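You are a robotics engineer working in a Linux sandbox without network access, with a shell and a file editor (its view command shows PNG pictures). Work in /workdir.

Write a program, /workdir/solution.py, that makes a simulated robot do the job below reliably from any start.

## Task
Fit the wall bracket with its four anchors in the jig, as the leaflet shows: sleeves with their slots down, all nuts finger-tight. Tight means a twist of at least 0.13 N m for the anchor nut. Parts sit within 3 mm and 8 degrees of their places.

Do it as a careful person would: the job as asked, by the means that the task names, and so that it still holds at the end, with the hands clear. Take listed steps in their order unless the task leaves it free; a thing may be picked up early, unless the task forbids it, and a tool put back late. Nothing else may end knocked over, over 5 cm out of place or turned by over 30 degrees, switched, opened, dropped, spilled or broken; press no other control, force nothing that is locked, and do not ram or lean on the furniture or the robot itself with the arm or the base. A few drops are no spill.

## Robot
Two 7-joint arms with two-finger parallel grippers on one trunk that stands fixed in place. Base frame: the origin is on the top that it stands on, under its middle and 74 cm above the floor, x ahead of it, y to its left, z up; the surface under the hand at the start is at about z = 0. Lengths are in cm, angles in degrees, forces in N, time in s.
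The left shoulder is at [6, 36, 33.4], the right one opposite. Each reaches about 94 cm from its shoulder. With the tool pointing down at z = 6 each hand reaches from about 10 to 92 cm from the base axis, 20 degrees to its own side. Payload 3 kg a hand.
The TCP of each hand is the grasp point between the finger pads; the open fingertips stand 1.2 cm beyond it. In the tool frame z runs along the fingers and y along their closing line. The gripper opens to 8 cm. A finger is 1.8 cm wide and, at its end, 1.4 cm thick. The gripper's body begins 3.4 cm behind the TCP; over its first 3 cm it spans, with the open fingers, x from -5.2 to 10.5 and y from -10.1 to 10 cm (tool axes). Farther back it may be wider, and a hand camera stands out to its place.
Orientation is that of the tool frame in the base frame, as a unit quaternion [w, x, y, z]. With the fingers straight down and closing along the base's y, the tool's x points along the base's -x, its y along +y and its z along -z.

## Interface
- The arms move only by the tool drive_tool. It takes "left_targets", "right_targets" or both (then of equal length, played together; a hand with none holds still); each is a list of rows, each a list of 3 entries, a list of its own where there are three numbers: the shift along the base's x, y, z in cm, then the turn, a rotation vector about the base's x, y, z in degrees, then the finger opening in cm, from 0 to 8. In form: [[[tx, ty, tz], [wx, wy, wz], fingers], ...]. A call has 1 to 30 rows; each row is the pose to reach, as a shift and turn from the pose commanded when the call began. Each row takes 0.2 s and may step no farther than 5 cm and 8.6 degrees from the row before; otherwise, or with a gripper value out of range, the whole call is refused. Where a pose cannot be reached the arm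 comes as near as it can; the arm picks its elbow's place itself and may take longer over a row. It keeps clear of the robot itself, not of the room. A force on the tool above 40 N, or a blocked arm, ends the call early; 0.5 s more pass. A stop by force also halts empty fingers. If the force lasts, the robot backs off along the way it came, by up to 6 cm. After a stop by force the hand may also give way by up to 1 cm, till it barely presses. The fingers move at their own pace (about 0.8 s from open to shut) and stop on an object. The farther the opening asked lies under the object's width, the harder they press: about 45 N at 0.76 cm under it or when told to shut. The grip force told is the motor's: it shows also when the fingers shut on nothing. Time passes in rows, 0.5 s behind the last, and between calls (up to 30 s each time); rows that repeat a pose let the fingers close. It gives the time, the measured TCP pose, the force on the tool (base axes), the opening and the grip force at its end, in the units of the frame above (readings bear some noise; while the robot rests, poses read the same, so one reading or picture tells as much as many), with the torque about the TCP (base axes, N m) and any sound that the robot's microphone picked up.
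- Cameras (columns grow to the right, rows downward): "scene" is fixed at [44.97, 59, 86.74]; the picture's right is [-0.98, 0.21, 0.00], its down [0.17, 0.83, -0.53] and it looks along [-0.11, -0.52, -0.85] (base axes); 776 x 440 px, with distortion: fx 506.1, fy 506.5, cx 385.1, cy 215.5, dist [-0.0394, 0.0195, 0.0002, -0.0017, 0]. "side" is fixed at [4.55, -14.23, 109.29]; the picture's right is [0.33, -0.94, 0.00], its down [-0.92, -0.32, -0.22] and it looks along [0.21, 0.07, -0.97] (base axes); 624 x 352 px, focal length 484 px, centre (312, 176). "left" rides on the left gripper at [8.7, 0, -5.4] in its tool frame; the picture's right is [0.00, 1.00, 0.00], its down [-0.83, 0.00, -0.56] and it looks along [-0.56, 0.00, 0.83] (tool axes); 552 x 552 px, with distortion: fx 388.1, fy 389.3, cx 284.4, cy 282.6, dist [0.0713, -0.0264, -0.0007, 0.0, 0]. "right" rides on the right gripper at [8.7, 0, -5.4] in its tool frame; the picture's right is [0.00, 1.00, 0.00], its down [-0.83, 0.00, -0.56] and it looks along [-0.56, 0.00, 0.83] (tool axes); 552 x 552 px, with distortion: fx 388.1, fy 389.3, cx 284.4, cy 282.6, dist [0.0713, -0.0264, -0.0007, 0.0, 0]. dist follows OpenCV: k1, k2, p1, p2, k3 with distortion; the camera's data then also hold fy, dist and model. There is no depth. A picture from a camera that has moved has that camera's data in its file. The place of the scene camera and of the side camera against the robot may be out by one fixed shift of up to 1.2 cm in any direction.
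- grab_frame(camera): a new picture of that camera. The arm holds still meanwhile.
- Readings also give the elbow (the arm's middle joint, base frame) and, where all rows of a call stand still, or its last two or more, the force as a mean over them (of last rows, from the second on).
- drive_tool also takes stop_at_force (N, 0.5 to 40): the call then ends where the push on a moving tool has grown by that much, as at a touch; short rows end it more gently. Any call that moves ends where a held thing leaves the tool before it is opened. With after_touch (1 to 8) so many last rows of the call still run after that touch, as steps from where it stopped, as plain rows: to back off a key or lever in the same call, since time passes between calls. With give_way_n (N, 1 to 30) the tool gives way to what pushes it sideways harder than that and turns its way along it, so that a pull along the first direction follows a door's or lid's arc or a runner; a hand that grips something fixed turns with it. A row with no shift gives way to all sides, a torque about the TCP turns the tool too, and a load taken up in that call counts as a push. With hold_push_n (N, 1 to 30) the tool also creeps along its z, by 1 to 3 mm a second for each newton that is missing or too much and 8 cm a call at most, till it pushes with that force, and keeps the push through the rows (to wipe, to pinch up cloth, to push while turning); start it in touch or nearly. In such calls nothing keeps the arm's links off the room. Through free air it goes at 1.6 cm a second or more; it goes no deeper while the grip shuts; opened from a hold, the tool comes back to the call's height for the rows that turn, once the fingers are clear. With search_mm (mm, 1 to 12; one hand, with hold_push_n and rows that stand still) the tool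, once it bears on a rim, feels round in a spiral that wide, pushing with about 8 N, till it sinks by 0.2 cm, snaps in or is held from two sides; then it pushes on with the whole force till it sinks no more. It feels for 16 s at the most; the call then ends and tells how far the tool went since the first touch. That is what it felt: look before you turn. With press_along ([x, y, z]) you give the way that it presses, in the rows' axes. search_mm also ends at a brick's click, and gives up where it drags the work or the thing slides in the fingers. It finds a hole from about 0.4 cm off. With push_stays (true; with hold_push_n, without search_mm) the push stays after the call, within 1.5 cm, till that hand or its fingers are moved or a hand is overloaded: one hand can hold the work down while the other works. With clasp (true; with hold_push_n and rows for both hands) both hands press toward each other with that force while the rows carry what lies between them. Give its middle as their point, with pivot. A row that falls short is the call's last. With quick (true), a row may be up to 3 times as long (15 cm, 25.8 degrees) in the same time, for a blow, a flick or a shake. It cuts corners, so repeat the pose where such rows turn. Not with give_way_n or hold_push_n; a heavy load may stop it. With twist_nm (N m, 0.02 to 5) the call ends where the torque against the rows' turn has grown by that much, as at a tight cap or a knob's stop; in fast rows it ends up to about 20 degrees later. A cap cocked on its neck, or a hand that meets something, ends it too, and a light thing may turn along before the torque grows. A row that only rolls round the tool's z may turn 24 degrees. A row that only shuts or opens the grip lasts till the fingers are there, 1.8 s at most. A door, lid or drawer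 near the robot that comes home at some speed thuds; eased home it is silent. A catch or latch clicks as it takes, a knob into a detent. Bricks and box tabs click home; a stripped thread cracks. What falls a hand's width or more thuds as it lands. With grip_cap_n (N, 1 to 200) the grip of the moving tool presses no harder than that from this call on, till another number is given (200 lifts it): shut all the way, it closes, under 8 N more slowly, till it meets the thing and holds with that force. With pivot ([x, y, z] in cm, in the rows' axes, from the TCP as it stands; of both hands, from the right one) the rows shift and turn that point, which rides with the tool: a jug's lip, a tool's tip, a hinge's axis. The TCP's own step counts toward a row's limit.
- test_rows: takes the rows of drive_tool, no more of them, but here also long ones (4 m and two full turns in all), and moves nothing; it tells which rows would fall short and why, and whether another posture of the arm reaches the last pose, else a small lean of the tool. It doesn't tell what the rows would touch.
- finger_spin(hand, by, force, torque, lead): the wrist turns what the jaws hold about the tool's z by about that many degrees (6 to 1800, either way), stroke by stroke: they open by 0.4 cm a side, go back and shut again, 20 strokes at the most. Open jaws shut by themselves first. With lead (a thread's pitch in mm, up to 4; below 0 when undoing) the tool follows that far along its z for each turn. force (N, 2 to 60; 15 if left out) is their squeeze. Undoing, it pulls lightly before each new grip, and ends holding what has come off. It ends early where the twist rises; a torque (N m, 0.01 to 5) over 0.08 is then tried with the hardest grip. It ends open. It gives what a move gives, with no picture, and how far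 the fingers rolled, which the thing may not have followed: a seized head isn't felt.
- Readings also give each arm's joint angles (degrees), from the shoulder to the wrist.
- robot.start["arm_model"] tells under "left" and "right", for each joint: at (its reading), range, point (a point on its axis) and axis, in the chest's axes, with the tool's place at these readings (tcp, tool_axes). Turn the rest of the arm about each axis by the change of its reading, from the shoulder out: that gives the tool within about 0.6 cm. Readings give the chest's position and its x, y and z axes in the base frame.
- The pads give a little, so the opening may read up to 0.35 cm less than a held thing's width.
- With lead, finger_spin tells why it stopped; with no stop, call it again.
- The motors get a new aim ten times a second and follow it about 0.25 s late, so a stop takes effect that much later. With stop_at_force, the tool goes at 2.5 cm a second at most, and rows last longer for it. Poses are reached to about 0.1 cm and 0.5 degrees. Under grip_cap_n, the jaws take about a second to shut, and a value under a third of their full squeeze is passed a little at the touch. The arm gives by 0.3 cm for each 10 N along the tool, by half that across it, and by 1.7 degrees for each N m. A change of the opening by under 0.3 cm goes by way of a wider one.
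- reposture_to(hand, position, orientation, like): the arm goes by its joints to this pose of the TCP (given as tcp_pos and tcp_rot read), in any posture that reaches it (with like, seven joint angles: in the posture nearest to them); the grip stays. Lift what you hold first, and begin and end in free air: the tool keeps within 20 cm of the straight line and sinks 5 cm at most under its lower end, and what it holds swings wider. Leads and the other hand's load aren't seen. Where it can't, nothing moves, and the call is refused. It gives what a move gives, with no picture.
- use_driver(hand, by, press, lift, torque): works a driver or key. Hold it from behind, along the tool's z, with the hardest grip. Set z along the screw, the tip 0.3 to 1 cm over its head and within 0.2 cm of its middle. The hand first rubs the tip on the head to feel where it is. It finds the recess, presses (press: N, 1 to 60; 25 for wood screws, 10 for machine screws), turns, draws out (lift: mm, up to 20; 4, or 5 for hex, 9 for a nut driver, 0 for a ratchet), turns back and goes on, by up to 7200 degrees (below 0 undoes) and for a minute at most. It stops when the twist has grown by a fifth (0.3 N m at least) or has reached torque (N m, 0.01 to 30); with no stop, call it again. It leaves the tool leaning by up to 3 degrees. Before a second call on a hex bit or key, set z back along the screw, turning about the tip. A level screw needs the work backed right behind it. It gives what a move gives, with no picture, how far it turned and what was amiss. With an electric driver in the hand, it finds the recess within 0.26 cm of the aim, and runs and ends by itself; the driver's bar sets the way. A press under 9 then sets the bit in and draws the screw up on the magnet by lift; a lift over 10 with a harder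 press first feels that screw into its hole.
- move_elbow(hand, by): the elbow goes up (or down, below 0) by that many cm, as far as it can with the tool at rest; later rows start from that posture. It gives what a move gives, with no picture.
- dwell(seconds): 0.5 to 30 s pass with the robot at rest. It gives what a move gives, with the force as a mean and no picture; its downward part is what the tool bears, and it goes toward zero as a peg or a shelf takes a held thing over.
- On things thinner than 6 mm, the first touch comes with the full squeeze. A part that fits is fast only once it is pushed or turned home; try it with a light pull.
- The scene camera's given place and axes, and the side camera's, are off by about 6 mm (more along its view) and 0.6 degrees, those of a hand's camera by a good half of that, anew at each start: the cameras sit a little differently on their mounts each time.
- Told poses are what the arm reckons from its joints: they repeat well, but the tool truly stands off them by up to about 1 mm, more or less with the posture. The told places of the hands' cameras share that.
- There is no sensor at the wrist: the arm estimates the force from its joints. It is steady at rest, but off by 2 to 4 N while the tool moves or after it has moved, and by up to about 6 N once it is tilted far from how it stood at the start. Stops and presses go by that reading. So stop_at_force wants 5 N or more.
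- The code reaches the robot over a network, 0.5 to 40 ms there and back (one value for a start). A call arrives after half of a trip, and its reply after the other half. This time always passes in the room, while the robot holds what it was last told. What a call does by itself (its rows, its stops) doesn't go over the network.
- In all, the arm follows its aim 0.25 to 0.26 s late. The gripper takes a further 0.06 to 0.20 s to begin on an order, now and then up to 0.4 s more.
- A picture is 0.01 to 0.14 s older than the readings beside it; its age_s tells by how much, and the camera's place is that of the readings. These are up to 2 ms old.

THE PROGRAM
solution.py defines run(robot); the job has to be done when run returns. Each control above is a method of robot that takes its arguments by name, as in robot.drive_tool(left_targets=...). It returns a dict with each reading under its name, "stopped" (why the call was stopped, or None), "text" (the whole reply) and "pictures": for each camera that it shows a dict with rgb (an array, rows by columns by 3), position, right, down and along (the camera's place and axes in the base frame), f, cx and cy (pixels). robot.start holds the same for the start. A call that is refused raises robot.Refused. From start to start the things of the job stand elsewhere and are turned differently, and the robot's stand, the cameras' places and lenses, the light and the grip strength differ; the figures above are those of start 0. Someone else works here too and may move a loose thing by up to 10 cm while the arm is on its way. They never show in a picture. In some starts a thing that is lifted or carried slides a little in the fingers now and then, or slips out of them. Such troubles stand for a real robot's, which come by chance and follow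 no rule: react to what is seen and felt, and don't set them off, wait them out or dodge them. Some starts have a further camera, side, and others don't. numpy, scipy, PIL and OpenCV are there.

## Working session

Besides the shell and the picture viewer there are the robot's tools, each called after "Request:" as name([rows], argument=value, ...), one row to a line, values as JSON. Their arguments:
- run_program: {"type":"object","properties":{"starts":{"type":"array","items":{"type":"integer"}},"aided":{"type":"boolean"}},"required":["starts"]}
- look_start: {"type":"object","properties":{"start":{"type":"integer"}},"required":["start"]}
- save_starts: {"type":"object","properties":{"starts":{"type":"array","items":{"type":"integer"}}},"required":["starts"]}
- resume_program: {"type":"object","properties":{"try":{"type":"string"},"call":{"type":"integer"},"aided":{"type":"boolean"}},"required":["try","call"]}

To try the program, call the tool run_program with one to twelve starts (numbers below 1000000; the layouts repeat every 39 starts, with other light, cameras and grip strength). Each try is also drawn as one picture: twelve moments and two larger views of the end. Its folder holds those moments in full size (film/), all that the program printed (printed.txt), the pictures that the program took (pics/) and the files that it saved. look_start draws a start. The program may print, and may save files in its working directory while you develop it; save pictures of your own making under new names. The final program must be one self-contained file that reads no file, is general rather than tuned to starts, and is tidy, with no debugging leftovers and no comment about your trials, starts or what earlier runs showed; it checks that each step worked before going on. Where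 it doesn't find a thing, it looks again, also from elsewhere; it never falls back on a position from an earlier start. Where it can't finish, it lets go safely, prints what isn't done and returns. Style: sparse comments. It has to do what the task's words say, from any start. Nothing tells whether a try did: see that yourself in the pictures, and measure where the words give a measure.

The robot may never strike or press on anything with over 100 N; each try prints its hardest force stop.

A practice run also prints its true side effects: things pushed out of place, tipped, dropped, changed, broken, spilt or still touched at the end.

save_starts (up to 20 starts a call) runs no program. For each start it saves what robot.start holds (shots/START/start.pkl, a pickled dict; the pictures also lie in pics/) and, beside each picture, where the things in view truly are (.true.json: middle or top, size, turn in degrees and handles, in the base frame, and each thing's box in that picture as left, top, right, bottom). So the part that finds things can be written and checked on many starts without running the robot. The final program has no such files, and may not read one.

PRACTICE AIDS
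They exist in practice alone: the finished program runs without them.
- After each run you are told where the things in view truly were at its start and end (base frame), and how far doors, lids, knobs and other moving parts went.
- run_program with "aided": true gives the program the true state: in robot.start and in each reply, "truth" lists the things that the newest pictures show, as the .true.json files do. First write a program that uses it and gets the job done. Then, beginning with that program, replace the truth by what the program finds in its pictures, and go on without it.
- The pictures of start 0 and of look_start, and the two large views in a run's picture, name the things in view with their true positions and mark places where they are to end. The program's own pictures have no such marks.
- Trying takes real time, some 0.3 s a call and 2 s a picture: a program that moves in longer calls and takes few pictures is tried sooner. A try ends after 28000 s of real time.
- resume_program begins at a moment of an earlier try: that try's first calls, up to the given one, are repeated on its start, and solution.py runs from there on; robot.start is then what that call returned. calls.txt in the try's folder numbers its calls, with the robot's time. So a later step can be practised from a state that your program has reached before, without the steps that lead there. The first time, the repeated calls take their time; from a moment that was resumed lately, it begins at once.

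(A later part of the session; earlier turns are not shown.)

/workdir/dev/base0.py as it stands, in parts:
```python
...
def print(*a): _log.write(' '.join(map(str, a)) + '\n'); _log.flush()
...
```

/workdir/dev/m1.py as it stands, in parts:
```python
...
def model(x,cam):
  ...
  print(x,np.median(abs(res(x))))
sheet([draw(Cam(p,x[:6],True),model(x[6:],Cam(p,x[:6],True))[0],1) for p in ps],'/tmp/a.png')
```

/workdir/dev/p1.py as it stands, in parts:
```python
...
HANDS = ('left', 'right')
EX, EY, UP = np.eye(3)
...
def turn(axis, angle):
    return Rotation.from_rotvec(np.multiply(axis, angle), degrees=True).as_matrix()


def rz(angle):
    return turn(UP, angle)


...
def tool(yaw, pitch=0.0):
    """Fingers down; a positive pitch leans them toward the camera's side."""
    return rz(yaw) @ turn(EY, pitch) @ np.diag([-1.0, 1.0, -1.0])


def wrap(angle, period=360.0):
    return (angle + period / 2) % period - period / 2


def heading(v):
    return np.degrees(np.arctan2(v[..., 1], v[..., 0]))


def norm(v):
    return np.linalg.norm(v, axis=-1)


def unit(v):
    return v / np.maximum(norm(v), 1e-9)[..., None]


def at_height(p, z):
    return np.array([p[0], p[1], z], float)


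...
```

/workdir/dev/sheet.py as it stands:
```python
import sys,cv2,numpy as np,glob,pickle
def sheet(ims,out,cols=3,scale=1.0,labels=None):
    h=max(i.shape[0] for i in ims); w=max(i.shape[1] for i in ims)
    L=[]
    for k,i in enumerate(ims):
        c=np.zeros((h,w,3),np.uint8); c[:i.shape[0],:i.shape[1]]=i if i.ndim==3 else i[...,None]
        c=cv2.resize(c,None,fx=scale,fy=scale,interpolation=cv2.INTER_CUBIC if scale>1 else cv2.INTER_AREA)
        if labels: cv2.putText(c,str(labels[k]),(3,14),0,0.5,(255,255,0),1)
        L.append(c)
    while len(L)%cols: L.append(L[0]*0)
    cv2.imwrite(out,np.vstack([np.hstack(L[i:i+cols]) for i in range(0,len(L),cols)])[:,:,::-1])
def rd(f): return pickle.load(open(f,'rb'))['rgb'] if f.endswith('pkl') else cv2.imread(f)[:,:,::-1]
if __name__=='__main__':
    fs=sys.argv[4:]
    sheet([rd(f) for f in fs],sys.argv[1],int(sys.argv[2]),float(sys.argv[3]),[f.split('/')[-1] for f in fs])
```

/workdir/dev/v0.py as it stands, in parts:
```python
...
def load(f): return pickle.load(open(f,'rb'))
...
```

```bash
cd /workdir/dev; cat > t.py <<'E'
exec(open('p1.py').read())
import pickle,glob,re,collections
from sheet import sheet
np.set_printoptions(precision=1,suppress=True,linewidth=200)
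D=[]
for f in glob.glob('../runs/008_*/reach.pkl'): D+=pickle.load(open(f,'rb'))[0]
def cls(t): return 'fall short' not in t or 'another posture' in t
def grid(xs,ys,zs): return np.array(list(itertools.product(xs,ys,zs)),float)
L=np.linspace
parts={'fingers':grid([-.9,.9],[-3.4,-2,2,3.4],L(-3.4,1.2,4)),'body':grid(L(-3,3,4),L(-10,10,15),L(-9,-3.4,4)),'cam':grid(L(7,10.5,3),L(-2,2,3),L(-7.5,-4,3)),'wrist':grid([0],[0],L(-26,-9,12))}
ims=[]
for name,P in parts.items():
  for z0,z1 in((0,8),(8,15),(15,22),(22,32)):
    im=np.full((420,400,3),255,np.uint8)
    for v in range(-10,40,10): cv2.line(im,(0,(v+10)*10),(400,(v+10)*10),(200,200,200)); 
    for v in range(0,60,10): cv2.line(im,(int((v-16)*10),0),(int((v-16)*10),420),(200,200,200))
    for h,p,y,pi,t in D:
        if not cls(t): continue
        W=p+P@tool(y,pi).T; W=W[(W[:,2]>=z0)&(W[:,2]<z1)]
        own=(p[1]>0)==(h=='left')
        for w in W: cv2.circle(im,(int((abs(w[1])-16)*10),int((w[0]+10)*10)),1,(0,0,255) if own else (255,0,0),-1)
    cv2.circle(im,(200,160),3,(0,0,0),-1); cv2.circle(im,(200,160),100,(0,160,0),1); cv2.putText(im,f'{name} {z0}-{z1}',(5,20),0,.6,(0,0,0),2)
    ims.append(im)
sheet(ims,'/tmp/a.png',4,.85)
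E
python3 t.py && echo ok
```

```text
ok
```

View /tmp/a.png

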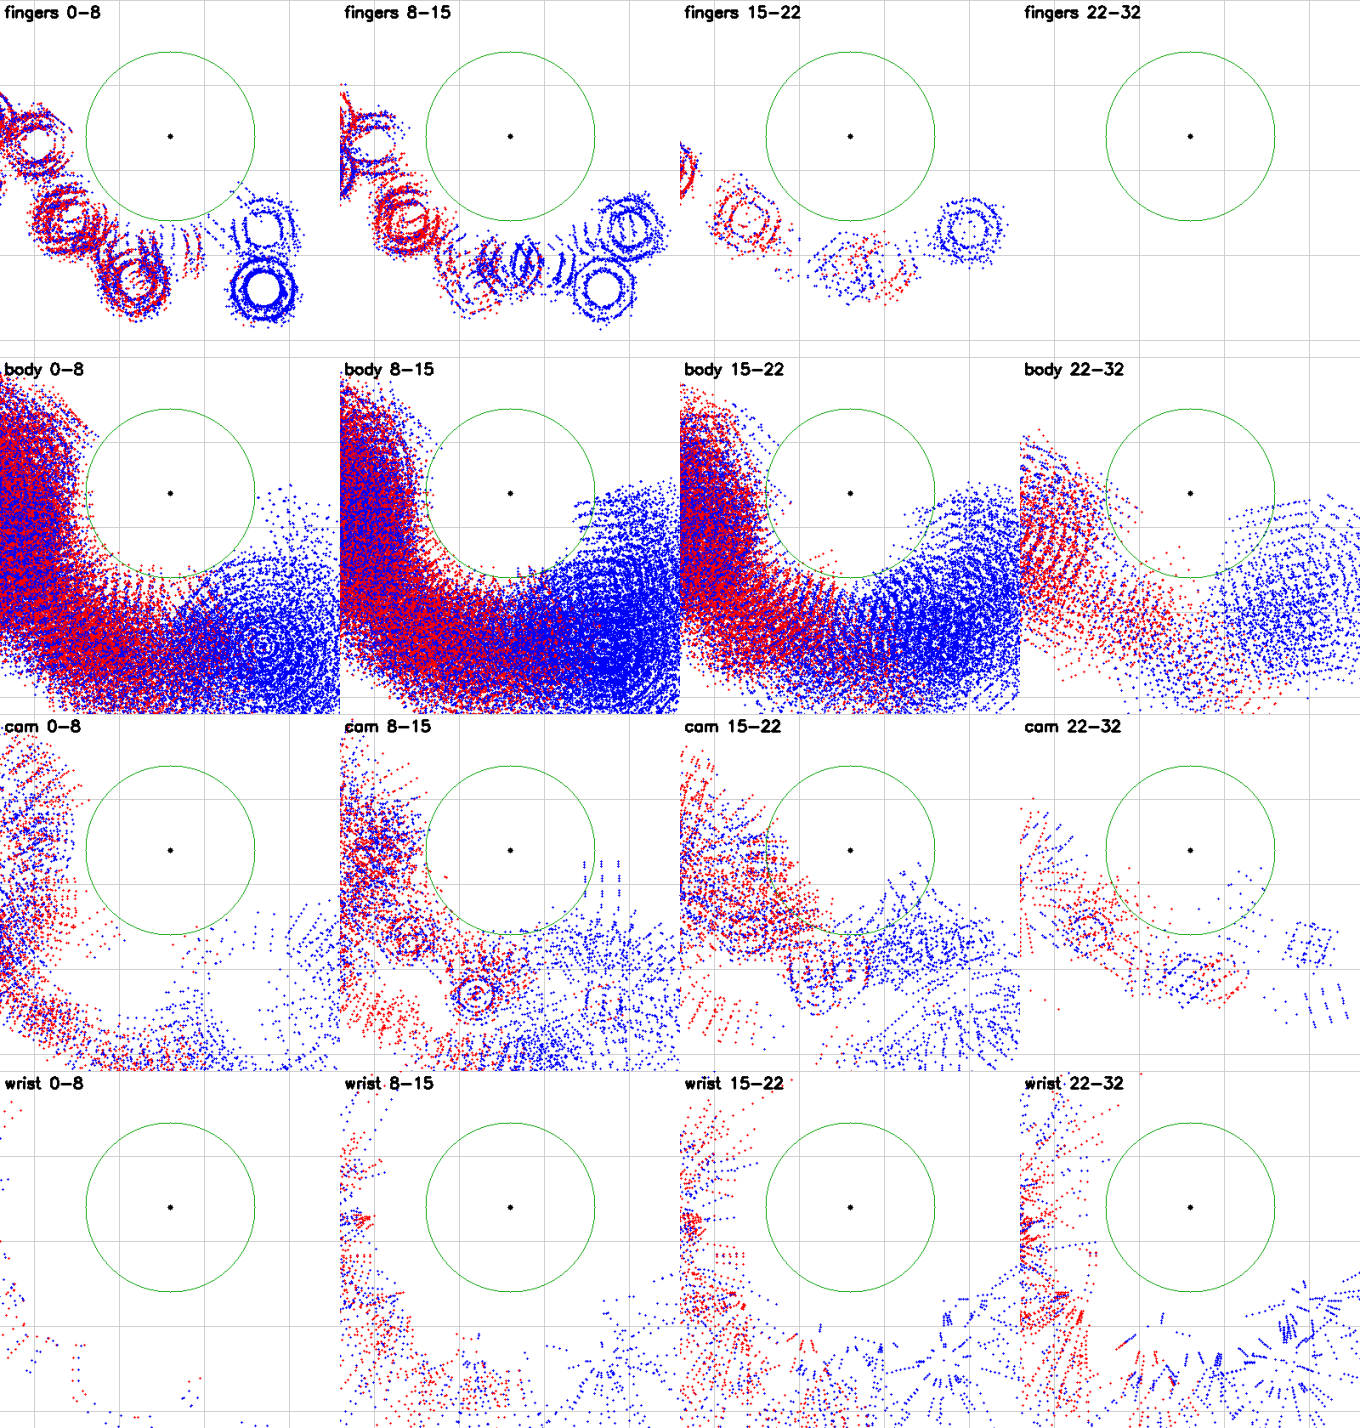

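```bash
cd /workdir/dev; cat > t.py <<'E'
exec(open('p1.py').read())
import pickle,glob,re,collections
from scipy.optimize import minimize
np.set_printoptions(precision=1,suppress=True,linewidth=200)
D=[]
for f in glob.glob('../runs/008_*/reach.pkl'): D+=pickle.load(open(f,'rb'))[0]
ok=np.array(['fall short' not in d[4] or 'another posture' in d[4] for d in D])
p=np.array([d[1] for d in D]); R=np.array([tool(d[2],d[3]) for d in D]); own=np.array([(d[1][1]>0)==(d[0]=='left') for d in D])
def W(P): return p[:,None]+np.einsum('nij,kj->nki',R,np.array(P,float))
def col(w,dx,top=33): 
    return np.sqrt((w[...,0]-6-dx)**2+(abs(w[...,1])-36)**2+np.maximum(w[...,2]-top,0)**2)
def feats(x):
    out=[]
    for k,P in enumerate(([[0,0,x[0]]],[[0,y,x[1]] for y in np.linspace(-x[2],x[2],5)],[[0,0,z] for z in np.linspace(-12,x[3],4)],[[x[4],0,-5.4]])):
        w=W(P); taper=x[13]*np.clip(w[...,2]-10,0,10)/10
        out.append((col(w,x[5])+taper).min(1)-x[6+k])
        out.append(np.sqrt((w[...,0]-x[14])**2+w[...,1]**2+np.maximum(w[...,2]-x[11],0)**2).min(1)-x[6+k]+x[10])
    return np.array(out).T
def loss(x,T):
    m=feats(x).min(1); pr=.003+.9/(1+np.exp(-np.clip(m/T,-30,30))); return -np.log(np.where(ok,pr,1-pr)).sum()
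x=np.array([0,-6,7,-22,8.7,0,12,13,15,11,3,12,0,0,0.])
for T in (1,.4,.2): x=minimize(loss,x,args=(T,),method='Powell',options=dict(maxfev=2500)).x; print(x,loss(x,T))
F=feats(x); m=F.min(1)
for a,b in((-99,-2),(-2,-1),(-1,-.5),(-.5,0),(0,.5),(.5,1),(1,2),(2,4),(4,99)):
    s=(m>a)&(m<=b); print(a,b,s.sum(),'own %.2f other %.2f'%(ok[s&own].mean(),ok[s&~own].mean()),np.bincount(F[s].argmin(1),minlength=8))
bad=[(D[i][0][0],p[i].tolist(),int(D[i][2]),int(D[i][3]),round(m[i],1)) for i in np.where((m>1)&~ok)[0]]; print(bad[:25])
E
python3 t.py
```

```text
[  0.9  -5.5   6.3 -17.1   7.5   0.5   1.9  14.3  17.   12.2   5.6   7.9   0.    0.9   0. ] 730.8961624307445
[  0.9  -5.3   6.1 -17.8   6.3   0.5   1.9  14.1  16.6  12.8   5.5   7.9   0.    1.3   0.6] 713.1880111346502
[  0.9  -3.6   6.3 -16.8   7.1   0.5   1.9  13.1  17.   11.8   4.8   6.1   0.    1.6   0.6] 799.8194918127663
-99 -2 1991 own 0.00 other 0.00 [   0    0 1102   62  594   48  175   10]
-2 -1 345 own 0.11 other 0.04 [  0   0 158  23  84  18  56   6]
-1 -0.5 151 own 0.13 other 0.09 [ 0  0 57 32 27  4 25  6]
-0.5 0 159 own 0.17 other 0.23 [ 0  0 40 41 38  9 22  9]
0 0.5 133 own 0.64 other 0.44 [ 0  0 52 32 17 11 15  6]
0.5 1 101 own 0.78 other 0.80 [ 0  0 36 24 21  6 13  1]
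1 2 253 own 0.82 other 0.66 [ 0  0 97 63 42 15 20 16]
2 4 374 own 0.87 other 0.91 [  0   0 148  84  51  34  35  22]
4 99 266 own 0.97 other 0.99 [  0   0 114  63  27  12  32  18]
[('l', [4.0, -14.0, 9.3], -52, -30, np.float64(1.5)), ('l', [4.0, -14.0, 9.3], -151, 0, np.float64(2.5)), ('l', [9.0, -11.0, 9.3], -162, 20, np.float64(1.7)), ('r', [12.0, -12.0, 9.3], 68, -20, np.float64(3.6)), ('l', [24.0, -47.0, 2.5], -87, -30, np.float64(1.3)), ('r', [21.0, 40.0, 9.8], -175, -20, np.float64(3.3)), ('r', [9.0, -11.0, 9.3], 81, -30, np.float64(1.3)), ('l', [24.0, -47.0, 2.5], -91, -20, np.float64(1.6)), ('l', [10.0, 14.0, 9.8], 13, -30, np.float64(3.6)), ('l', [4.0, -14.0, 9.3], 112, -20, np.float64(1.3)), ('r', [12.0, -12.0, 9.3], 62, -20, np.float64(3.7)), ('r', [21.0, 36.0, 9.8], 150, -20, np.float64(1.2)), ('l', [10.0, 14.0, 9.8], -150, 60, np.float64(1.0)), ('l', [24.0, -47.0, 2.5], -96, -30, np.float64(1.1)), ('r', [4.0, -14.0, 9.3], -124, 20, np.float64(2.8)), ('l', [24.0, -47.0, 2.5], 88, 30, np.float64(1.2)), ('l', [12.0, -12.0, 1.3], -160, 45, np.float64(1.5)), ('l', [20.0, 31.0, 13.0], 174, -30, np.float64(3.5)), ('l', [4.0, -14.0, 9.3], -164, 45, np.float64(2.1)), ('r', [4.0, -14.0, 9.3], 70, -20, np.float64(1.8)), ('l', [7.0, 20.0, 1.3], -67, 30, np.float64(1.0)), ('l', [21.0, 40.0, 9.8], -21, 30, np.float64(1.3)), ('r', [10.0, 14.0, 9.8], 61, -30, np.float64(2.5)), ('l', [24.0, -47.0, 10.5], -120, -30, np.float64(1.8)), ('l', [10.0, 14.0, 17.8], 95, -10, np.float64(9.0))]
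```

```bash
cd /workdir/dev; cat > p2.py <<'E'


CAMERA_AT = np.array([8.68, 0.0, -5.42])
CAMERA_AXES = np.array([[0, -0.8263, -0.5632], [1, 0, 0], [0, -0.5632, 0.8263]])
TABLE_COLOUR = np.array([88.0, 125.0, 114.0])


class Mount:
    """How a hand camera truly sits (shift and turn in its own axes), and its colour cast."""

    def __init__(self):
        self.offset = np.zeros(6)
        self.gain = np.ones(3, np.float32)


class View:
    """A picture of a hand camera with its geometry."""

    def __init__(self, picture, tcp, gap, mount):
        self.rgb, self.tcp, self.gap, self.mount = picture['rgb'], tcp, gap, mount
        told = np.array([picture['right'], picture['down'], picture['along']]).T
        self.rot = Rotation.from_matrix(told @ CAMERA_AXES.T).as_matrix()
        self.focal = np.array([picture['f'], picture.get('fy', picture['f'])])
        self.centre = np.array([picture['cx'], picture['cy']])
        self.dist = np.array(picture.get('dist', np.zeros(5)), float)
        self.size = np.array(self.rgb.shape[1::-1])
        self.update()

    def update(self):
        told = self.rot @ CAMERA_AXES
        self.pos = self.tcp + self.rot @ CAMERA_AT + told @ self.mount.offset[:3]
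        self.axes = told @ turn(self.mount.offset[3:], 1)

    def project(self, points):
        q = (points - self.pos) @ self.axes
        x, y = (np.clip(q[..., k] / np.maximum(q[..., 2], 0.5), -1.2, 1.2) for k in (0, 1))
        r, (k1, k2, p1, p2) = x * x + y * y, self.dist[:4]
        g = 1 + k1 * r + k2 * r * r
        bent = [x * g + 2 * p1 * x * y + p2 * (r + 2 * x * x), y * g + p1 * (r + 2 * y * y) + 2 * p2 * x * y]
        return np.stack(bent, -1) * self.focal + self.centre

    def image(self):
        return self.rgb.astype(np.float32) * self.mount.gain

    def open_area(self, pad=0.45):
        """Mask of the pixels that the fingers leave free."""
        mask = np.ones(self.size[::-1], np.uint8)
        for side in (-1, 1):
            inner = self.gap / 2 - pad / 2
            for span in (((1.0 + pad, inner, 1.7 + pad), (-0.9, inner, 1.7 + pad)),
                         ((-0.4, inner + 0.8, 1.0 + pad), (-3.4, inner + 0.8, 2.4 + pad))):
                corners = [[x, side * (y0 + y), z] for z, y0, w in span for y in (0, w) for x in (-1.0, 1.0)]
                pixels = self.project(self.tcp + np.array(corners) @ self.rot.T)
                cv2.fillConvexPoly(mask, cv2.convexHull(pixels.astype(np.int32)), 0)
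        mask[[0, 1, -2, -1]] = mask[:, [0, 1, -2, -1]] = 0
        return mask

    def flatten(self, grid, z):
        """The picture as seen from above on the level z, and where it holds."""
        coarse = self.project(np.dstack([grid.coarse, np.full(grid.coarse.shape[:2], z)])).astype(np.float32)
        pixels = cv2.resize(coarse, None, fx=grid.STRIDE, fy=grid.STRIDE)[grid.crop]
        valid = cv2.remap(self.open_area(), pixels, None, cv2.INTER_NEAREST)
        return cv2.remap(self.image(), pixels, None, cv2.INTER_LINEAR), valid


class Grid:
    """A raster on the table: rows along x, columns along y."""
    STRIDE = 8

    def __init__(self, low, high, scale):
        self.low, self.scale = np.array(low, float), scale
        self.shape = tuple(np.ceil((np.array(high) - low) * scale).astype(int))
        n, k = self.STRIDE, [np.arange(-1, s // self.STRIDE + 2) for s in self.shape]
        self.coarse = self.place(np.dstack(np.meshgrid(*k, indexing='ij')) * n + (n - 1) / 2)
        self.crop = np.s_[n:n + self.shape[0], n:n + self.shape[1]]

    def place(self, cell):
        return self.low + np.asarray(cell) / self.scale

    def cell(self, p):
        return (np.asarray(p)[..., :2] - self.low) * self.scale

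    def read(self, raster, p):
        return map_coordinates(raster, np.moveaxis(self.cell(p), -1, 0), order=1)


def balance(views):
    """Sets a camera's colour gain by the table's green."""
    pixels = np.concatenate([v.rgb[:380:4, ::4].reshape(-1, 3) for v in views]).astype(np.float32) + 1
    green = (pixels[:, 1] + pixels[:, 2]) / 2 / pixels[:, 0]
    table = pixels[(green > np.percentile(green, 60)) & (green < np.percentile(green, 95))]
    views[0].mount.gain = (TABLE_COLOUR / np.median(table, 0)).astype(np.float32)
E
cat > lib.py <<'E'
import pickle,glob,sys,time,json
sys.path.insert(0,'/workdir/dev')
from sheet import sheet
import os
for _f in ('p1','p2','p3','p4','p5'):
    if os.path.exists(f'/workdir/dev/{_f}.py'): exec(compile(open(f'/workdir/dev/{_f}.py').read(),_f+'.py','exec'))
np.set_printoptions(precision=2,suppress=True,linewidth=200)
def load(f): return pickle.load(open(f,'rb'))
def mkview(f,M):
    p=load(f); h='left' if '_left' in f else 'right'
    v=View(p,p['tcp'][0],p['gap'],M[h]); v.truth=p.get('truth'); v.hand=h; v.file=f; return v
def survey_views(run,pat='*survey.pkl'):
    M={h:Mount() for h in HANDS}; V=[mkview(f,M) for f in sorted(glob.glob(f'{run}/snap_{pat}'))]
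    for h in HANDS: balance([v for v in V if v.hand==h])
    return V,M
def u8(a): return np.clip(np.nan_to_num(a),0,255).astype(np.uint8)
def alltruth(V):
    out=[]
    for v in V:
        for t in v.truth or []:
            if not any(o['name']==t['name'] and norm(np.subtract(o['centre'],t['centre']))<.3 for o in out): out.append(t)
    return out
E
cat > t.py <<'E'
from lib import *
import warnings; warnings.simplefilter('ignore')
G=Grid([-6,-66],[82,72],6); ims=[]
for run in sorted(glob.glob('../runs/008_*')):
    if run[-2:] not in('42','58','63','75','71','69'): continue
    V,M=survey_views(run); t=time.time()
    F=[v.flatten(G,1.2) for v in V]; A=np.array([np.where(m[...,None]>0,a,np.nan) for a,m in F],np.float16)
    A.sort(0); n=np.isfinite(A[...,0]).sum(0); med=np.take_along_axis(A,(np.maximum(n-1,0)//2)[None,...,None],0)[0]
    print(run,time.time()-t,M['left'].gain,M['right'].gain,len(alltruth(V))); im=u8(med.astype(np.float32))
    for x in range(0,80,10): im[int((x+6)*6),::4]=255
    for y in range(-60,71,10): im[::4,int((y+66)*6)]=255
    ims.append(im)
sheet(ims,'/tmp/a.png',2,1)
E
python3 t.py && echo ok
```

```text
../runs/008_start42 0.6647458076477051 [1.09 1.08 0.97] [0.97 1.05 1.01] 16
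../runs/008_start58 0.5803077220916748 [1.01 1.14 1.18] [0.92 1.04 1.08] 16
../runs/008_start63 0.5374464988708496 [0.97 1.08 1.1 ] [0.91 1.01 1.02] 16
../runs/008_start69 0.7457025051116943 [1.33 1.47 1.48] [1.   1.12 1.06] 16
../runs/008_start71 0.7477202415466309 [0.95 1.09 1.06] [0.87 0.97 0.93] 16
../runs/008_start75 0.7004432678222656 [0.99 1.13 1.06] [0.78 1.06 1.14] 16
ok
```

View /tmp/a.png

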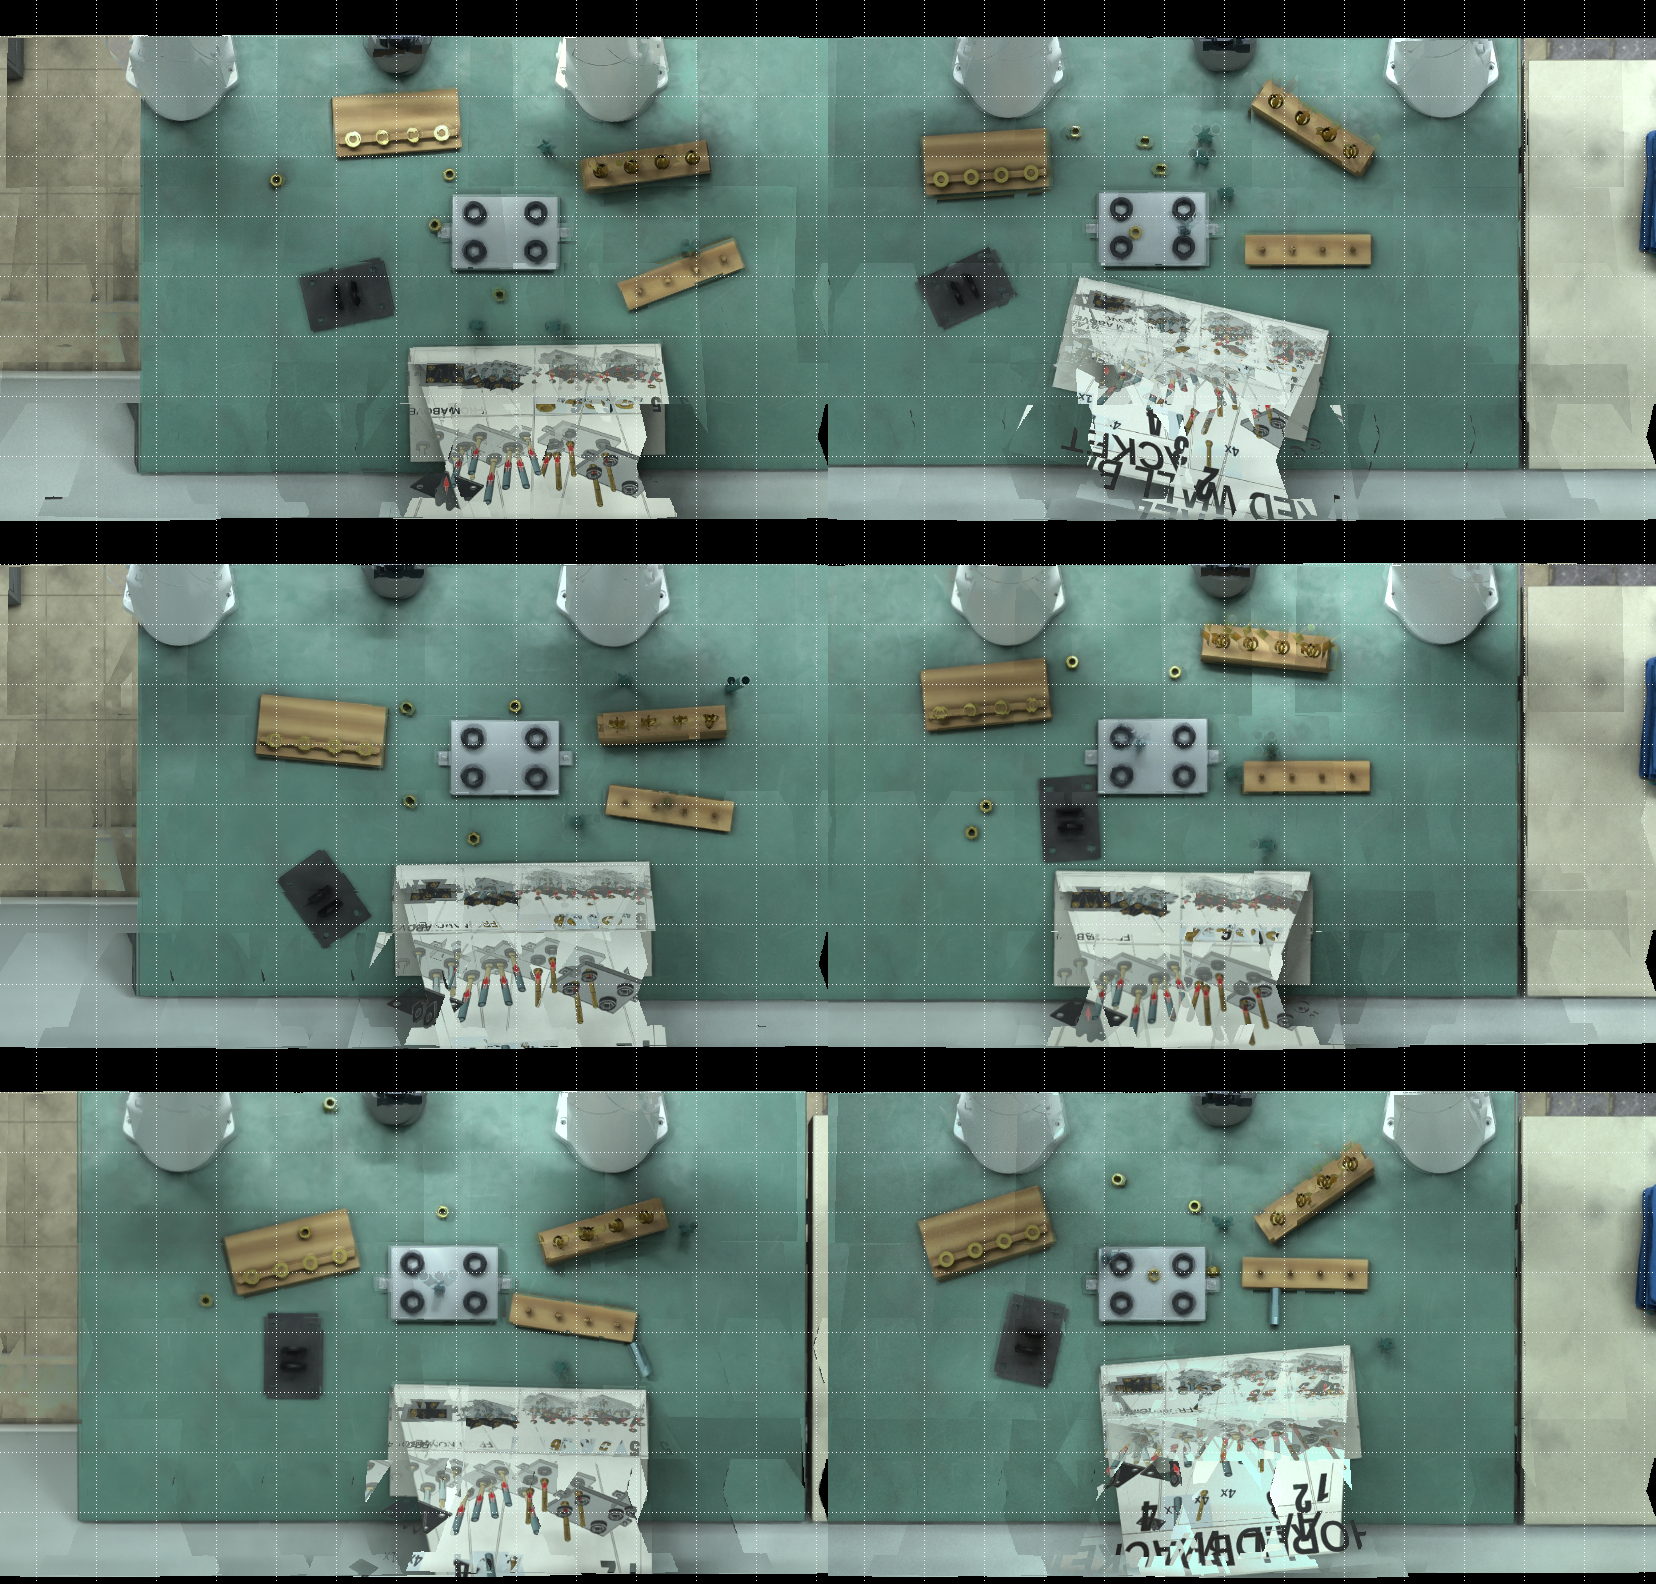

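```bash
cd /workdir/dev; cat >> p2.py <<'E'


# Part sizes. A part's own z runs along its axis, from its lower end as it is fitted.
DECK = 1.2
JIG_HALF, SOCKET_RADIUS, SOCKET_TOP = np.array([6.1, 8.88]), 1.84, 2.2
CORNERS = np.array([[3.2, 5.2, 0], [3.2, -5.2, 0], [-3.2, 5.2, 0], [-3.2, -5.2, 0]])
PLATE_HALF, PLATE_TOP, LUG_TOP = np.array([4.8, 7.0]), 0.4, 4.6
LENGTH = {'bolt': 9.4, 'sleeve': 6.0, 'bracket': LUG_TOP, 'washer': 0.25, 'nut': 1.0}
RADIUS = {'bolt': 0.6, 'sleeve': 0.8, 'bracket': 1.65, 'washer': 1.3, 'nut': 0.95}
SEAT = {'bolt': DECK, 'sleeve': 2.8, 'bracket': 8.8, 'washer': 9.2, 'nut': 9.45}
TIP = DECK + LENGTH['bolt']


def edge(points, along, outward, sign):
    """Edge samples; sign is 1 where the outer side is the brighter one, 0 where that is unknown."""
    n = len(points)
    return np.c_[points, np.broadcast_to(along, (n, 3)), np.broadcast_to(outward, (n, 3)), np.broadcast_to(sign, n)]


def line(a, b, outward, sign=0, n=8):
    a, b = np.array(a, float), np.array(b, float)
    return edge(a + np.outer((np.arange(n) + 0.5) / n, b - a), unit(b - a), outward, sign)


def around(n, start=0.0):
    angle = np.radians(start + np.arange(n) * 360 / n)
    return np.c_[np.cos(angle), np.sin(angle), np.zeros(n)]


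def circle(radius, z, sign=0, n=32, centre=(0, 0, 0)):
    out = around(n)
    return edge(out * radius + at_height(centre, z), np.cross(UP, out), out, sign)


def faces(edges, eye, by=0.0):
    """Which edge samples lie on the side that is turned to the eye."""
    return (unit(eye - edges[:, :3]) * edges[:, 6:9]).sum(1) > by


def rim(radius, low, high, eye, sign=0, n=32, centre=(0, 0, 0)):
    """The two arcs that bound a cylinder as seen from above."""
    top, foot = circle(radius, high, sign, n, centre), circle(radius, low, sign, n, centre)
    return np.where(faces(top, eye)[:, None], foot, top)


def flanks(radius, low, high, eye, n=12):
    far = max(norm(eye[:2]), 1e-6)
    if far < radius * 1.6:
        return np.zeros((0, 10))
    outs = [rz(heading(eye) + s * np.degrees(np.arccos(radius / far))) @ EX for s in (-1, 1)]
    return np.vstack([line(o * radius + low * UP, o * radius + high * UP, o, 0, n) for o in outs])


def slab(half, top, eye, sign, n):
    out = []
    for k, s in itertools.product((0, 1), (-1, 1)):
        normal, run = s * np.eye(3)[k], 0.92 * half[1 - k] * np.eye(3)[1 - k]
        near = normal @ eye > half[k]
        middle = normal * half[k] + UP * (0 if near else top)
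        if not (near and sign < 0):
            out.append(line(middle - run, middle + run, normal, sign, n))
    return np.vstack(out)


def hexagon(low, high, eye, n=5):
    """The bounds of a hex prism whose flats face along its x."""
    out, normals = [], around(6)
    near = normals @ eye > 0.95
    for k, normal in enumerate(normals):
        middle, run = 0.95 * normal + UP * (low if near[k] else high), 0.47 * np.cross(UP, normal)
        out.append(line(middle - run, middle + run, normal, 0, n))
        if near[k] != near[k - 1]:
            corner = unit(normal + normals[k - 1])
            out.append(line(1.09 * corner + low * UP, 1.09 * corner + high * UP, corner, 0, 3))
    return np.vstack(out)


def jig_edges(eye):
    rings = [rim(SOCKET_RADIUS, DECK, SOCKET_TOP, eye, 1, 40, c) for c in CORNERS]
    return np.vstack(rings + [slab(JIG_HALF, DECK, eye, -1, 24)])


class Tracer:
    """Finds a model's edges in one view."""

    def __init__(self, view, hidden=None):
        self.view, self.free = view, view.open_area()
        if hidden is not None:
            cv2.fillConvexPoly(self.free, cv2.convexHull(view.project(hidden).astype(np.int32)), 0)
        self.smooth = cv2.GaussianBlur(view.image(), (0, 0), 0.8)

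    def locate(self, edges, R, t):
        """Pixels of the edge samples, their outward normals, and which of them are in sight."""
        points = edges[:, :3] @ R.T + t
        pixels = self.view.project(points)
        run = unit(self.view.project(points + 0.01 * edges[:, 3:6] @ R.T) - pixels)
        normals = run[:, ::-1] * [1, -1]
        outward = self.view.project(points + 0.01 * edges[:, 6:9] @ R.T) - pixels
        normals *= np.where((outward * normals).sum(1) < 0, -1, 1)[:, None]
        return pixels, normals, self.sample(self.free, pixels[:, None], cv2.INTER_NEAREST)[:, 0] > 0

    @staticmethod
    def sample(raster, pixels, how=cv2.INTER_LINEAR):
        return cv2.remap(raster, pixels.astype(np.float32), None, how)

    def step(self, pixels, normals, signs):
        """The contrast across each edge, for pixels of shape (edges, trials, 2)."""
        half = 0.5 * normals[:, None]
        change = self.sample(self.smooth, pixels + half) - self.sample(self.smooth, pixels - half)
        return np.where(signs[:, None] == 0, norm(change) / 1.73, change.mean(2) * signs[:, None])

    def score(self, edges, R, t, shifts):
        """How well the picture bears the model out at each shift (summed), and the number of samples."""
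        pixels, normals, seen = self.locate(edges, R, t)
        if seen.sum() < 4:
            return np.zeros(len(shifts)), 0
        edges, pixels, normals = edges[seen], pixels[seen], normals[seen]
        points = edges[:, :3] @ R.T + t
        slope = np.stack([self.view.project(points + 0.1 * axis) - pixels for axis in np.eye(3)], 1) * 10
        pixels = pixels[:, None] + shifts @ slope
        across = self.step(pixels, normals, edges[:, 9])
        along = self.step(pixels, normals[:, ::-1] * [1, -1], np.zeros(len(edges)))
        clean = np.maximum(across - 0.8 * along - 0.5, 0)
        return (clean / (clean + 4)).sum(0), len(edges)

    def trace(self, edges, R, t, reach):
        """The clearest edge within reach (pixels) of each sample, with its normal and weight."""
        pixels, normals, seen = self.locate(edges, R, t)
        offsets = np.arange(-reach, reach + 0.01, 0.25)
        contrast = self.step(pixels[:, None] + offsets[:, None] * normals[:, None], normals, edges[:, 9])
        contrast = cv2.GaussianBlur(contrast.astype(np.float32), (7, 1), 1.5)
        before, here, after = contrast[:, :-2], contrast[:, 1:-1], contrast[:, 2:]
        peaks = np.where((here >= before) & (here > after), here * (1 - 0.6 * (offsets[1:-1] / reach) ** 2), 0)
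        best = np.arange(len(edges)), peaks.argmax(1)
        a, b, c = before[best], here[best], after[best]
        offset = offsets[1:-1][best[1]] + 0.125 * (a - c) / np.minimum(a - 2 * b + c, -1e-6)
        strength = np.maximum(peaks[best] - 1.5, 0) * seen
        return pixels + offset.clip(-reach, reach)[:, None] * normals, normals, strength / (strength + 4)


def fit(tracers, model, place, guess, spread, reaches=(4, 2.5, 2), start=None):
    """Least squares of place(x, view) -> (R, t) on the traced edges; spread is each number's prior."""
    guess, spread = np.array(guess, float), np.array(spread, float)
    x = guess if start is None else np.array(start, float)
    for reach in reaches:
        marks = []
        for tracer in tracers:
            R, t = place(x, tracer.view)
            edges = model((tracer.view.pos - t) @ R)
            marks.append((tracer.view, edges[:, :3], *tracer.trace(edges, R, t, reach)))
        scale = max(0.5, reach / 3)

        def misses(y):
            out = []
            for view, points, found, normals, weight in marks:
                R, t = place(guess + y * spread, view)
                miss = ((view.project(points @ R.T + t) - found) * normals).sum(1) / scale
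                out.append(np.sign(miss) * np.sqrt(weight * np.log1p(miss ** 2)) * scale)
            return np.concatenate(out + [y])

        x = guess + least_squares(misses, (x - guess) / spread, method='lm', max_nfev=12 * len(x) + 12, xtol=1e-4).x * spread
    return x


def support(tracers, model, place, x, shifts=np.zeros((1, 3))):
    """The share of the model's outline that the pictures bear out, for each shift."""
    total, count, full = 0, 0, 0
    for tracer in tracers:
        R, t = place(x, tracer.view)
        edges = model((tracer.view.pos - t) @ R)
        score, seen = tracer.score(edges, R, t, shifts)
        total, count, full = total + score, count + seen, max(full, len(edges))
    return total / max(count, 0.6 * full)


def upright(x, view=None):
    return rz(x[3]), np.array(x[:3])


def calibrate(views, jig):
    """Fits the jig's x, y, z and yaw together with the mount of the camera that took the views."""
    mount = views[0].mount

    def place(x, view):
        mount.offset = x[4:]
        view.update()
        return upright(x)

    tracers = [Tracer(v) for v in views]
    x = fit(tracers, jig_edges, place, np.r_[jig, np.zeros(6)], [2, 2, 0.05, 5] + [0.5] * 6, (14, 10, 7, 4, 2.5, 2),
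            np.r_[jig, mount.offset])
    return x[:4], support(tracers, jig_edges, place, x)[0]
E
cat > p3.py <<'E'


def brightness(image):
    return image.mean(-1)


def tints(image):
    """Yellowness and redness, free of the brightness."""
    r, g, b = np.moveaxis(image, -1, 0)
    total = r + g + b + 40
    return (r + g - 2 * b) / total, 2 * (r - g) / total


def mean_over(raster, kernel):
    return cv2.filter2D(raster, -1, (kernel / kernel.sum()).astype(np.float32), borderType=cv2.BORDER_REPLICATE)


def band(grid, inner, outer, toward=None):
    """A ring kernel, or a quarter of it."""
    n = int(outer * grid.scale + 1.5)
    offsets = np.moveaxis(np.mgrid[-n:n + 1, -n:n + 1], 0, -1)
    r = norm(offsets)
    kernel = np.clip(r - inner * grid.scale + (0.5 if inner else 1), 0, 1) * np.clip(outer * grid.scale - r + 0.5, 0, 1)
    return kernel if toward is None else kernel * (np.abs(wrap(heading(offsets) - toward)) <= 45)


def oblong(grid, half, yaw, reach):
    n = int(reach * grid.scale + 1.5)
    local = np.moveaxis(np.mgrid[-n:n + 1, -n:n + 1], 0, -1) @ rz(yaw)[:2, :2]
    return np.clip(np.multiply(half, grid.scale) - np.abs(local) + 0.5, 0, 1).prod(-1)


def peaks(grid, raster, least, apart, most=12):
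    top = (raster == maximum_filter(raster, int(2 * apart * grid.scale) | 1)) & (raster > least)
    cells = sorted(np.argwhere(top), key=lambda c: -raster[tuple(c)])[:most]
    return [(grid.place(c), float(raster[tuple(c)]), tuple(c)) for c in cells]


def mosaic(views, grid, z):
    """The median picture of the level z."""
    stack = np.array([np.where(valid[..., None] > 0, image, 999).astype(np.int16)
                      for image, valid in (v.flatten(grid, z) for v in views)])
    stack.sort(0)
    count = (stack[..., 0] < 999).sum(0)
    middle = [np.take_along_axis(stack, k[None, ..., None], 0)[0] for k in (np.maximum(count - 1, 0) // 2, count // 2 % len(views))]
    return np.where(count[..., None] > 0, (middle[0] + middle[1]) / 2, 0).astype(np.float32)


def find_jig(view):
    """The jig by its four dark rings: x, y, z, yaw and a score."""
    grid = Grid([8, -45], [60, 50], 4)
    image, valid = view.flatten(grid, SOCKET_TOP - 0.3)
    light = np.log(brightness(image) + 10)
    outside = np.min([mean_over(light, band(grid, 2.2, 2.7, a)) for a in range(0, 360, 90)], 0)
    rings = np.clip(outside - mean_over(light, band(grid, 1.2, 1.7)), 0, 0.7) * cv2.erode(valid, np.ones((13, 13)))
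    places = grid.place(np.moveaxis(np.indices(grid.shape), 0, -1))
    best = (None, 0)
    for yaw in range(-90, 90, 3):
        score = np.sort([grid.read(rings, places + (rz(yaw) @ c)[:2]) for c in CORNERS], 0)[:3].mean(0)
        if score.max() > best[1]:
            best = np.r_[places.reshape(-1, 2)[score.argmax()], 0, yaw], score.max()
    return best
E
cat > t.py <<'E'
from lib import *
out={}
for run in sorted(glob.glob('../runs/008_*')):
    if run[-2:]=='43': continue
    V,M=survey_views(run); t=time.time()
    f=[find_jig(v) for v in (V[0],V[7])]; jig=max(f,key=lambda a:a[1])[0]; s=f'{run[-2:]} {f[0][1]:.2f} {f[1][1]:.2f} {time.time()-t:.1f}s {jig}'
    for h in HANDS:
        W=[v for v in V if v.hand==h and Tracer(v).locate(jig_edges(v.pos-jig[:3]),*upright(jig))[2].mean()>.25]; t=time.time()
        if W: j,sc=calibrate(W,jig); s+=f' | {len(W)} {j} {sc:.2f} {M[h].offset} {time.time()-t:.1f}s'
        if h=='left': jig=j
    out[run[-2:]]=(jig,{h:M[h].offset for h in HANDS})
    print(s)
pickle.dump(out,open('/tmp/cal008.pkl','wb'))
E
python3 t.py
```

```text
42 0.70 0.70 3.1s [32.5  17.75  0.    0.  ] | 6 [32.33 18.04  0.02  0.01] 0.86 [ 0.   -0.12 -0.7   0.03  0.05 -0.08] 1.1s | 2 [32.49 17.97  0.02  0.13] 0.82 [ 0.01  0.08  0.16  0.08 -0.26 -0.32] 0.3s
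49 0.65 0.69 4.1s [32.25  8.    0.    0.  ] | 4 [32.13  8.09  0.03  0.06] 0.83 [-0.01  0.16  0.07  0.31 -0.19 -0.16] 0.6s | 3 [32.09  8.    0.04  0.1 ] 0.78 [ 0.02  0.11  0.78  0.36  0.27 -0.1 ] 0.6s
53 0.70 0.70 3.2s [31.75 17.75  0.    0.  ] | 6 [32.39 17.73 -0.04  0.02] 0.84 [-0.05  0.72  0.49 -0.13  0.18 -0.26] 0.5s | 2 [31.74 17.97 -0.03  0.06] 0.88 [ 0.02  0.15  0.24  0.09 -0.2  -0.23] 0.2s
58 0.17 0.67 3.6s [ 32.  -11.5   0.    0. ] | 2 [ 31.92 -11.75   0.     0.04] 0.79 [-0.01  0.21  0.16  0.42 -0.26  0.15] 0.2s | 6 [ 31.79 -11.93  -0.02   0.  ] 0.85 [ 0.02 -0.09 -0.76 -0.11  0.05 -0.  ] 0.5s
59 0.70 0.70 4.1s [32.  8.  0.  0.] | 4 [32.24  7.69  0.01  0.05] 0.84 [ 0.1   0.42 -0.18 -0.32 -0.67 -0.17] 0.7s | 3 [31.89  7.87  0.03  0.07] 0.85 [-0.05  0.1  -0.12  0.24  0.13 -0.18] 0.5s
63 0.70 0.70 3.3s [32.5  18.25  0.    0.  ] | 6 [32.07 18.09 -0.01  0.03] 0.86 [-0.05 -0.13  0.46  0.16  0.04  0.09] 0.5s | 2 [32.08 17.66 -0.    0.07] 0.88 [ 0.05  0.12 -0.06 -0.03 -0.19 -0.13] 0.4s
68 0.69 0.69 2.9s [32.25 18.    0.    0.  ] | 6 [32.18 17.88 -0.01  0.08] 0.82 [-0.12  0.09  0.83  0.01  0.16  0.22] 0.5s | 2 [32.05 17.81 -0.01  0.1 ] 0.85 [ 0.02  0.15 -0.43  0.06  0.03 -0.  ] 0.2s
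69 0.23 0.70 3.3s [ 32.   -11.75   0.     0.  ] | 2 [ 31.87 -12.07   0.     0.07] 0.78 [ 0.02  0.19  0.3   0.24 -0.48 -0.21] 0.4s | 6 [ 31.91 -12.15   0.01  -0.04] 0.82 [ 0.02  0.    0.55  0.34 -0.1  -0.04] 0.8s
71 0.70 0.70 3.7s [32.25  8.    0.    0.  ] | 4 [31.94  7.76  0.02  0.02] 0.85 [ 0.08 -0.06 -0.41 -0.37 -0.34 -0.08] 0.4s | 3 [31.75  7.91  0.02  0.07] 0.80 [ 0.01  0.   -0.21 -0.2   0.22  0.06] 0.3s
75 0.23 0.29 3.3s [ 32. -12.   0.   0.] | 2 [ 32.08 -12.25   0.    -0.04] 0.81 [ 0.01  0.17  0.18  0.06 -0.07 -0.2 ] 0.2s | 6 [ 31.83 -12.1    0.02   0.02] 0.83 [ 0.12 -0.01 -0.54  0.   -0.4   0.04] 0.4s
80 0.70 0.62 2.7s [32.75 -1.75  0.    0.  ] | 4 [32.06 -2.13  0.02 -0.01] 0.80 [ 0.   -0.05  0.16  0.43 -0.44  0.05] 0.3s | 4 [31.99 -1.97  0.04  0.08] 0.85 [ 0.02 -0.11  0.01  0.17  0.33 -0.32] 0.3s
```

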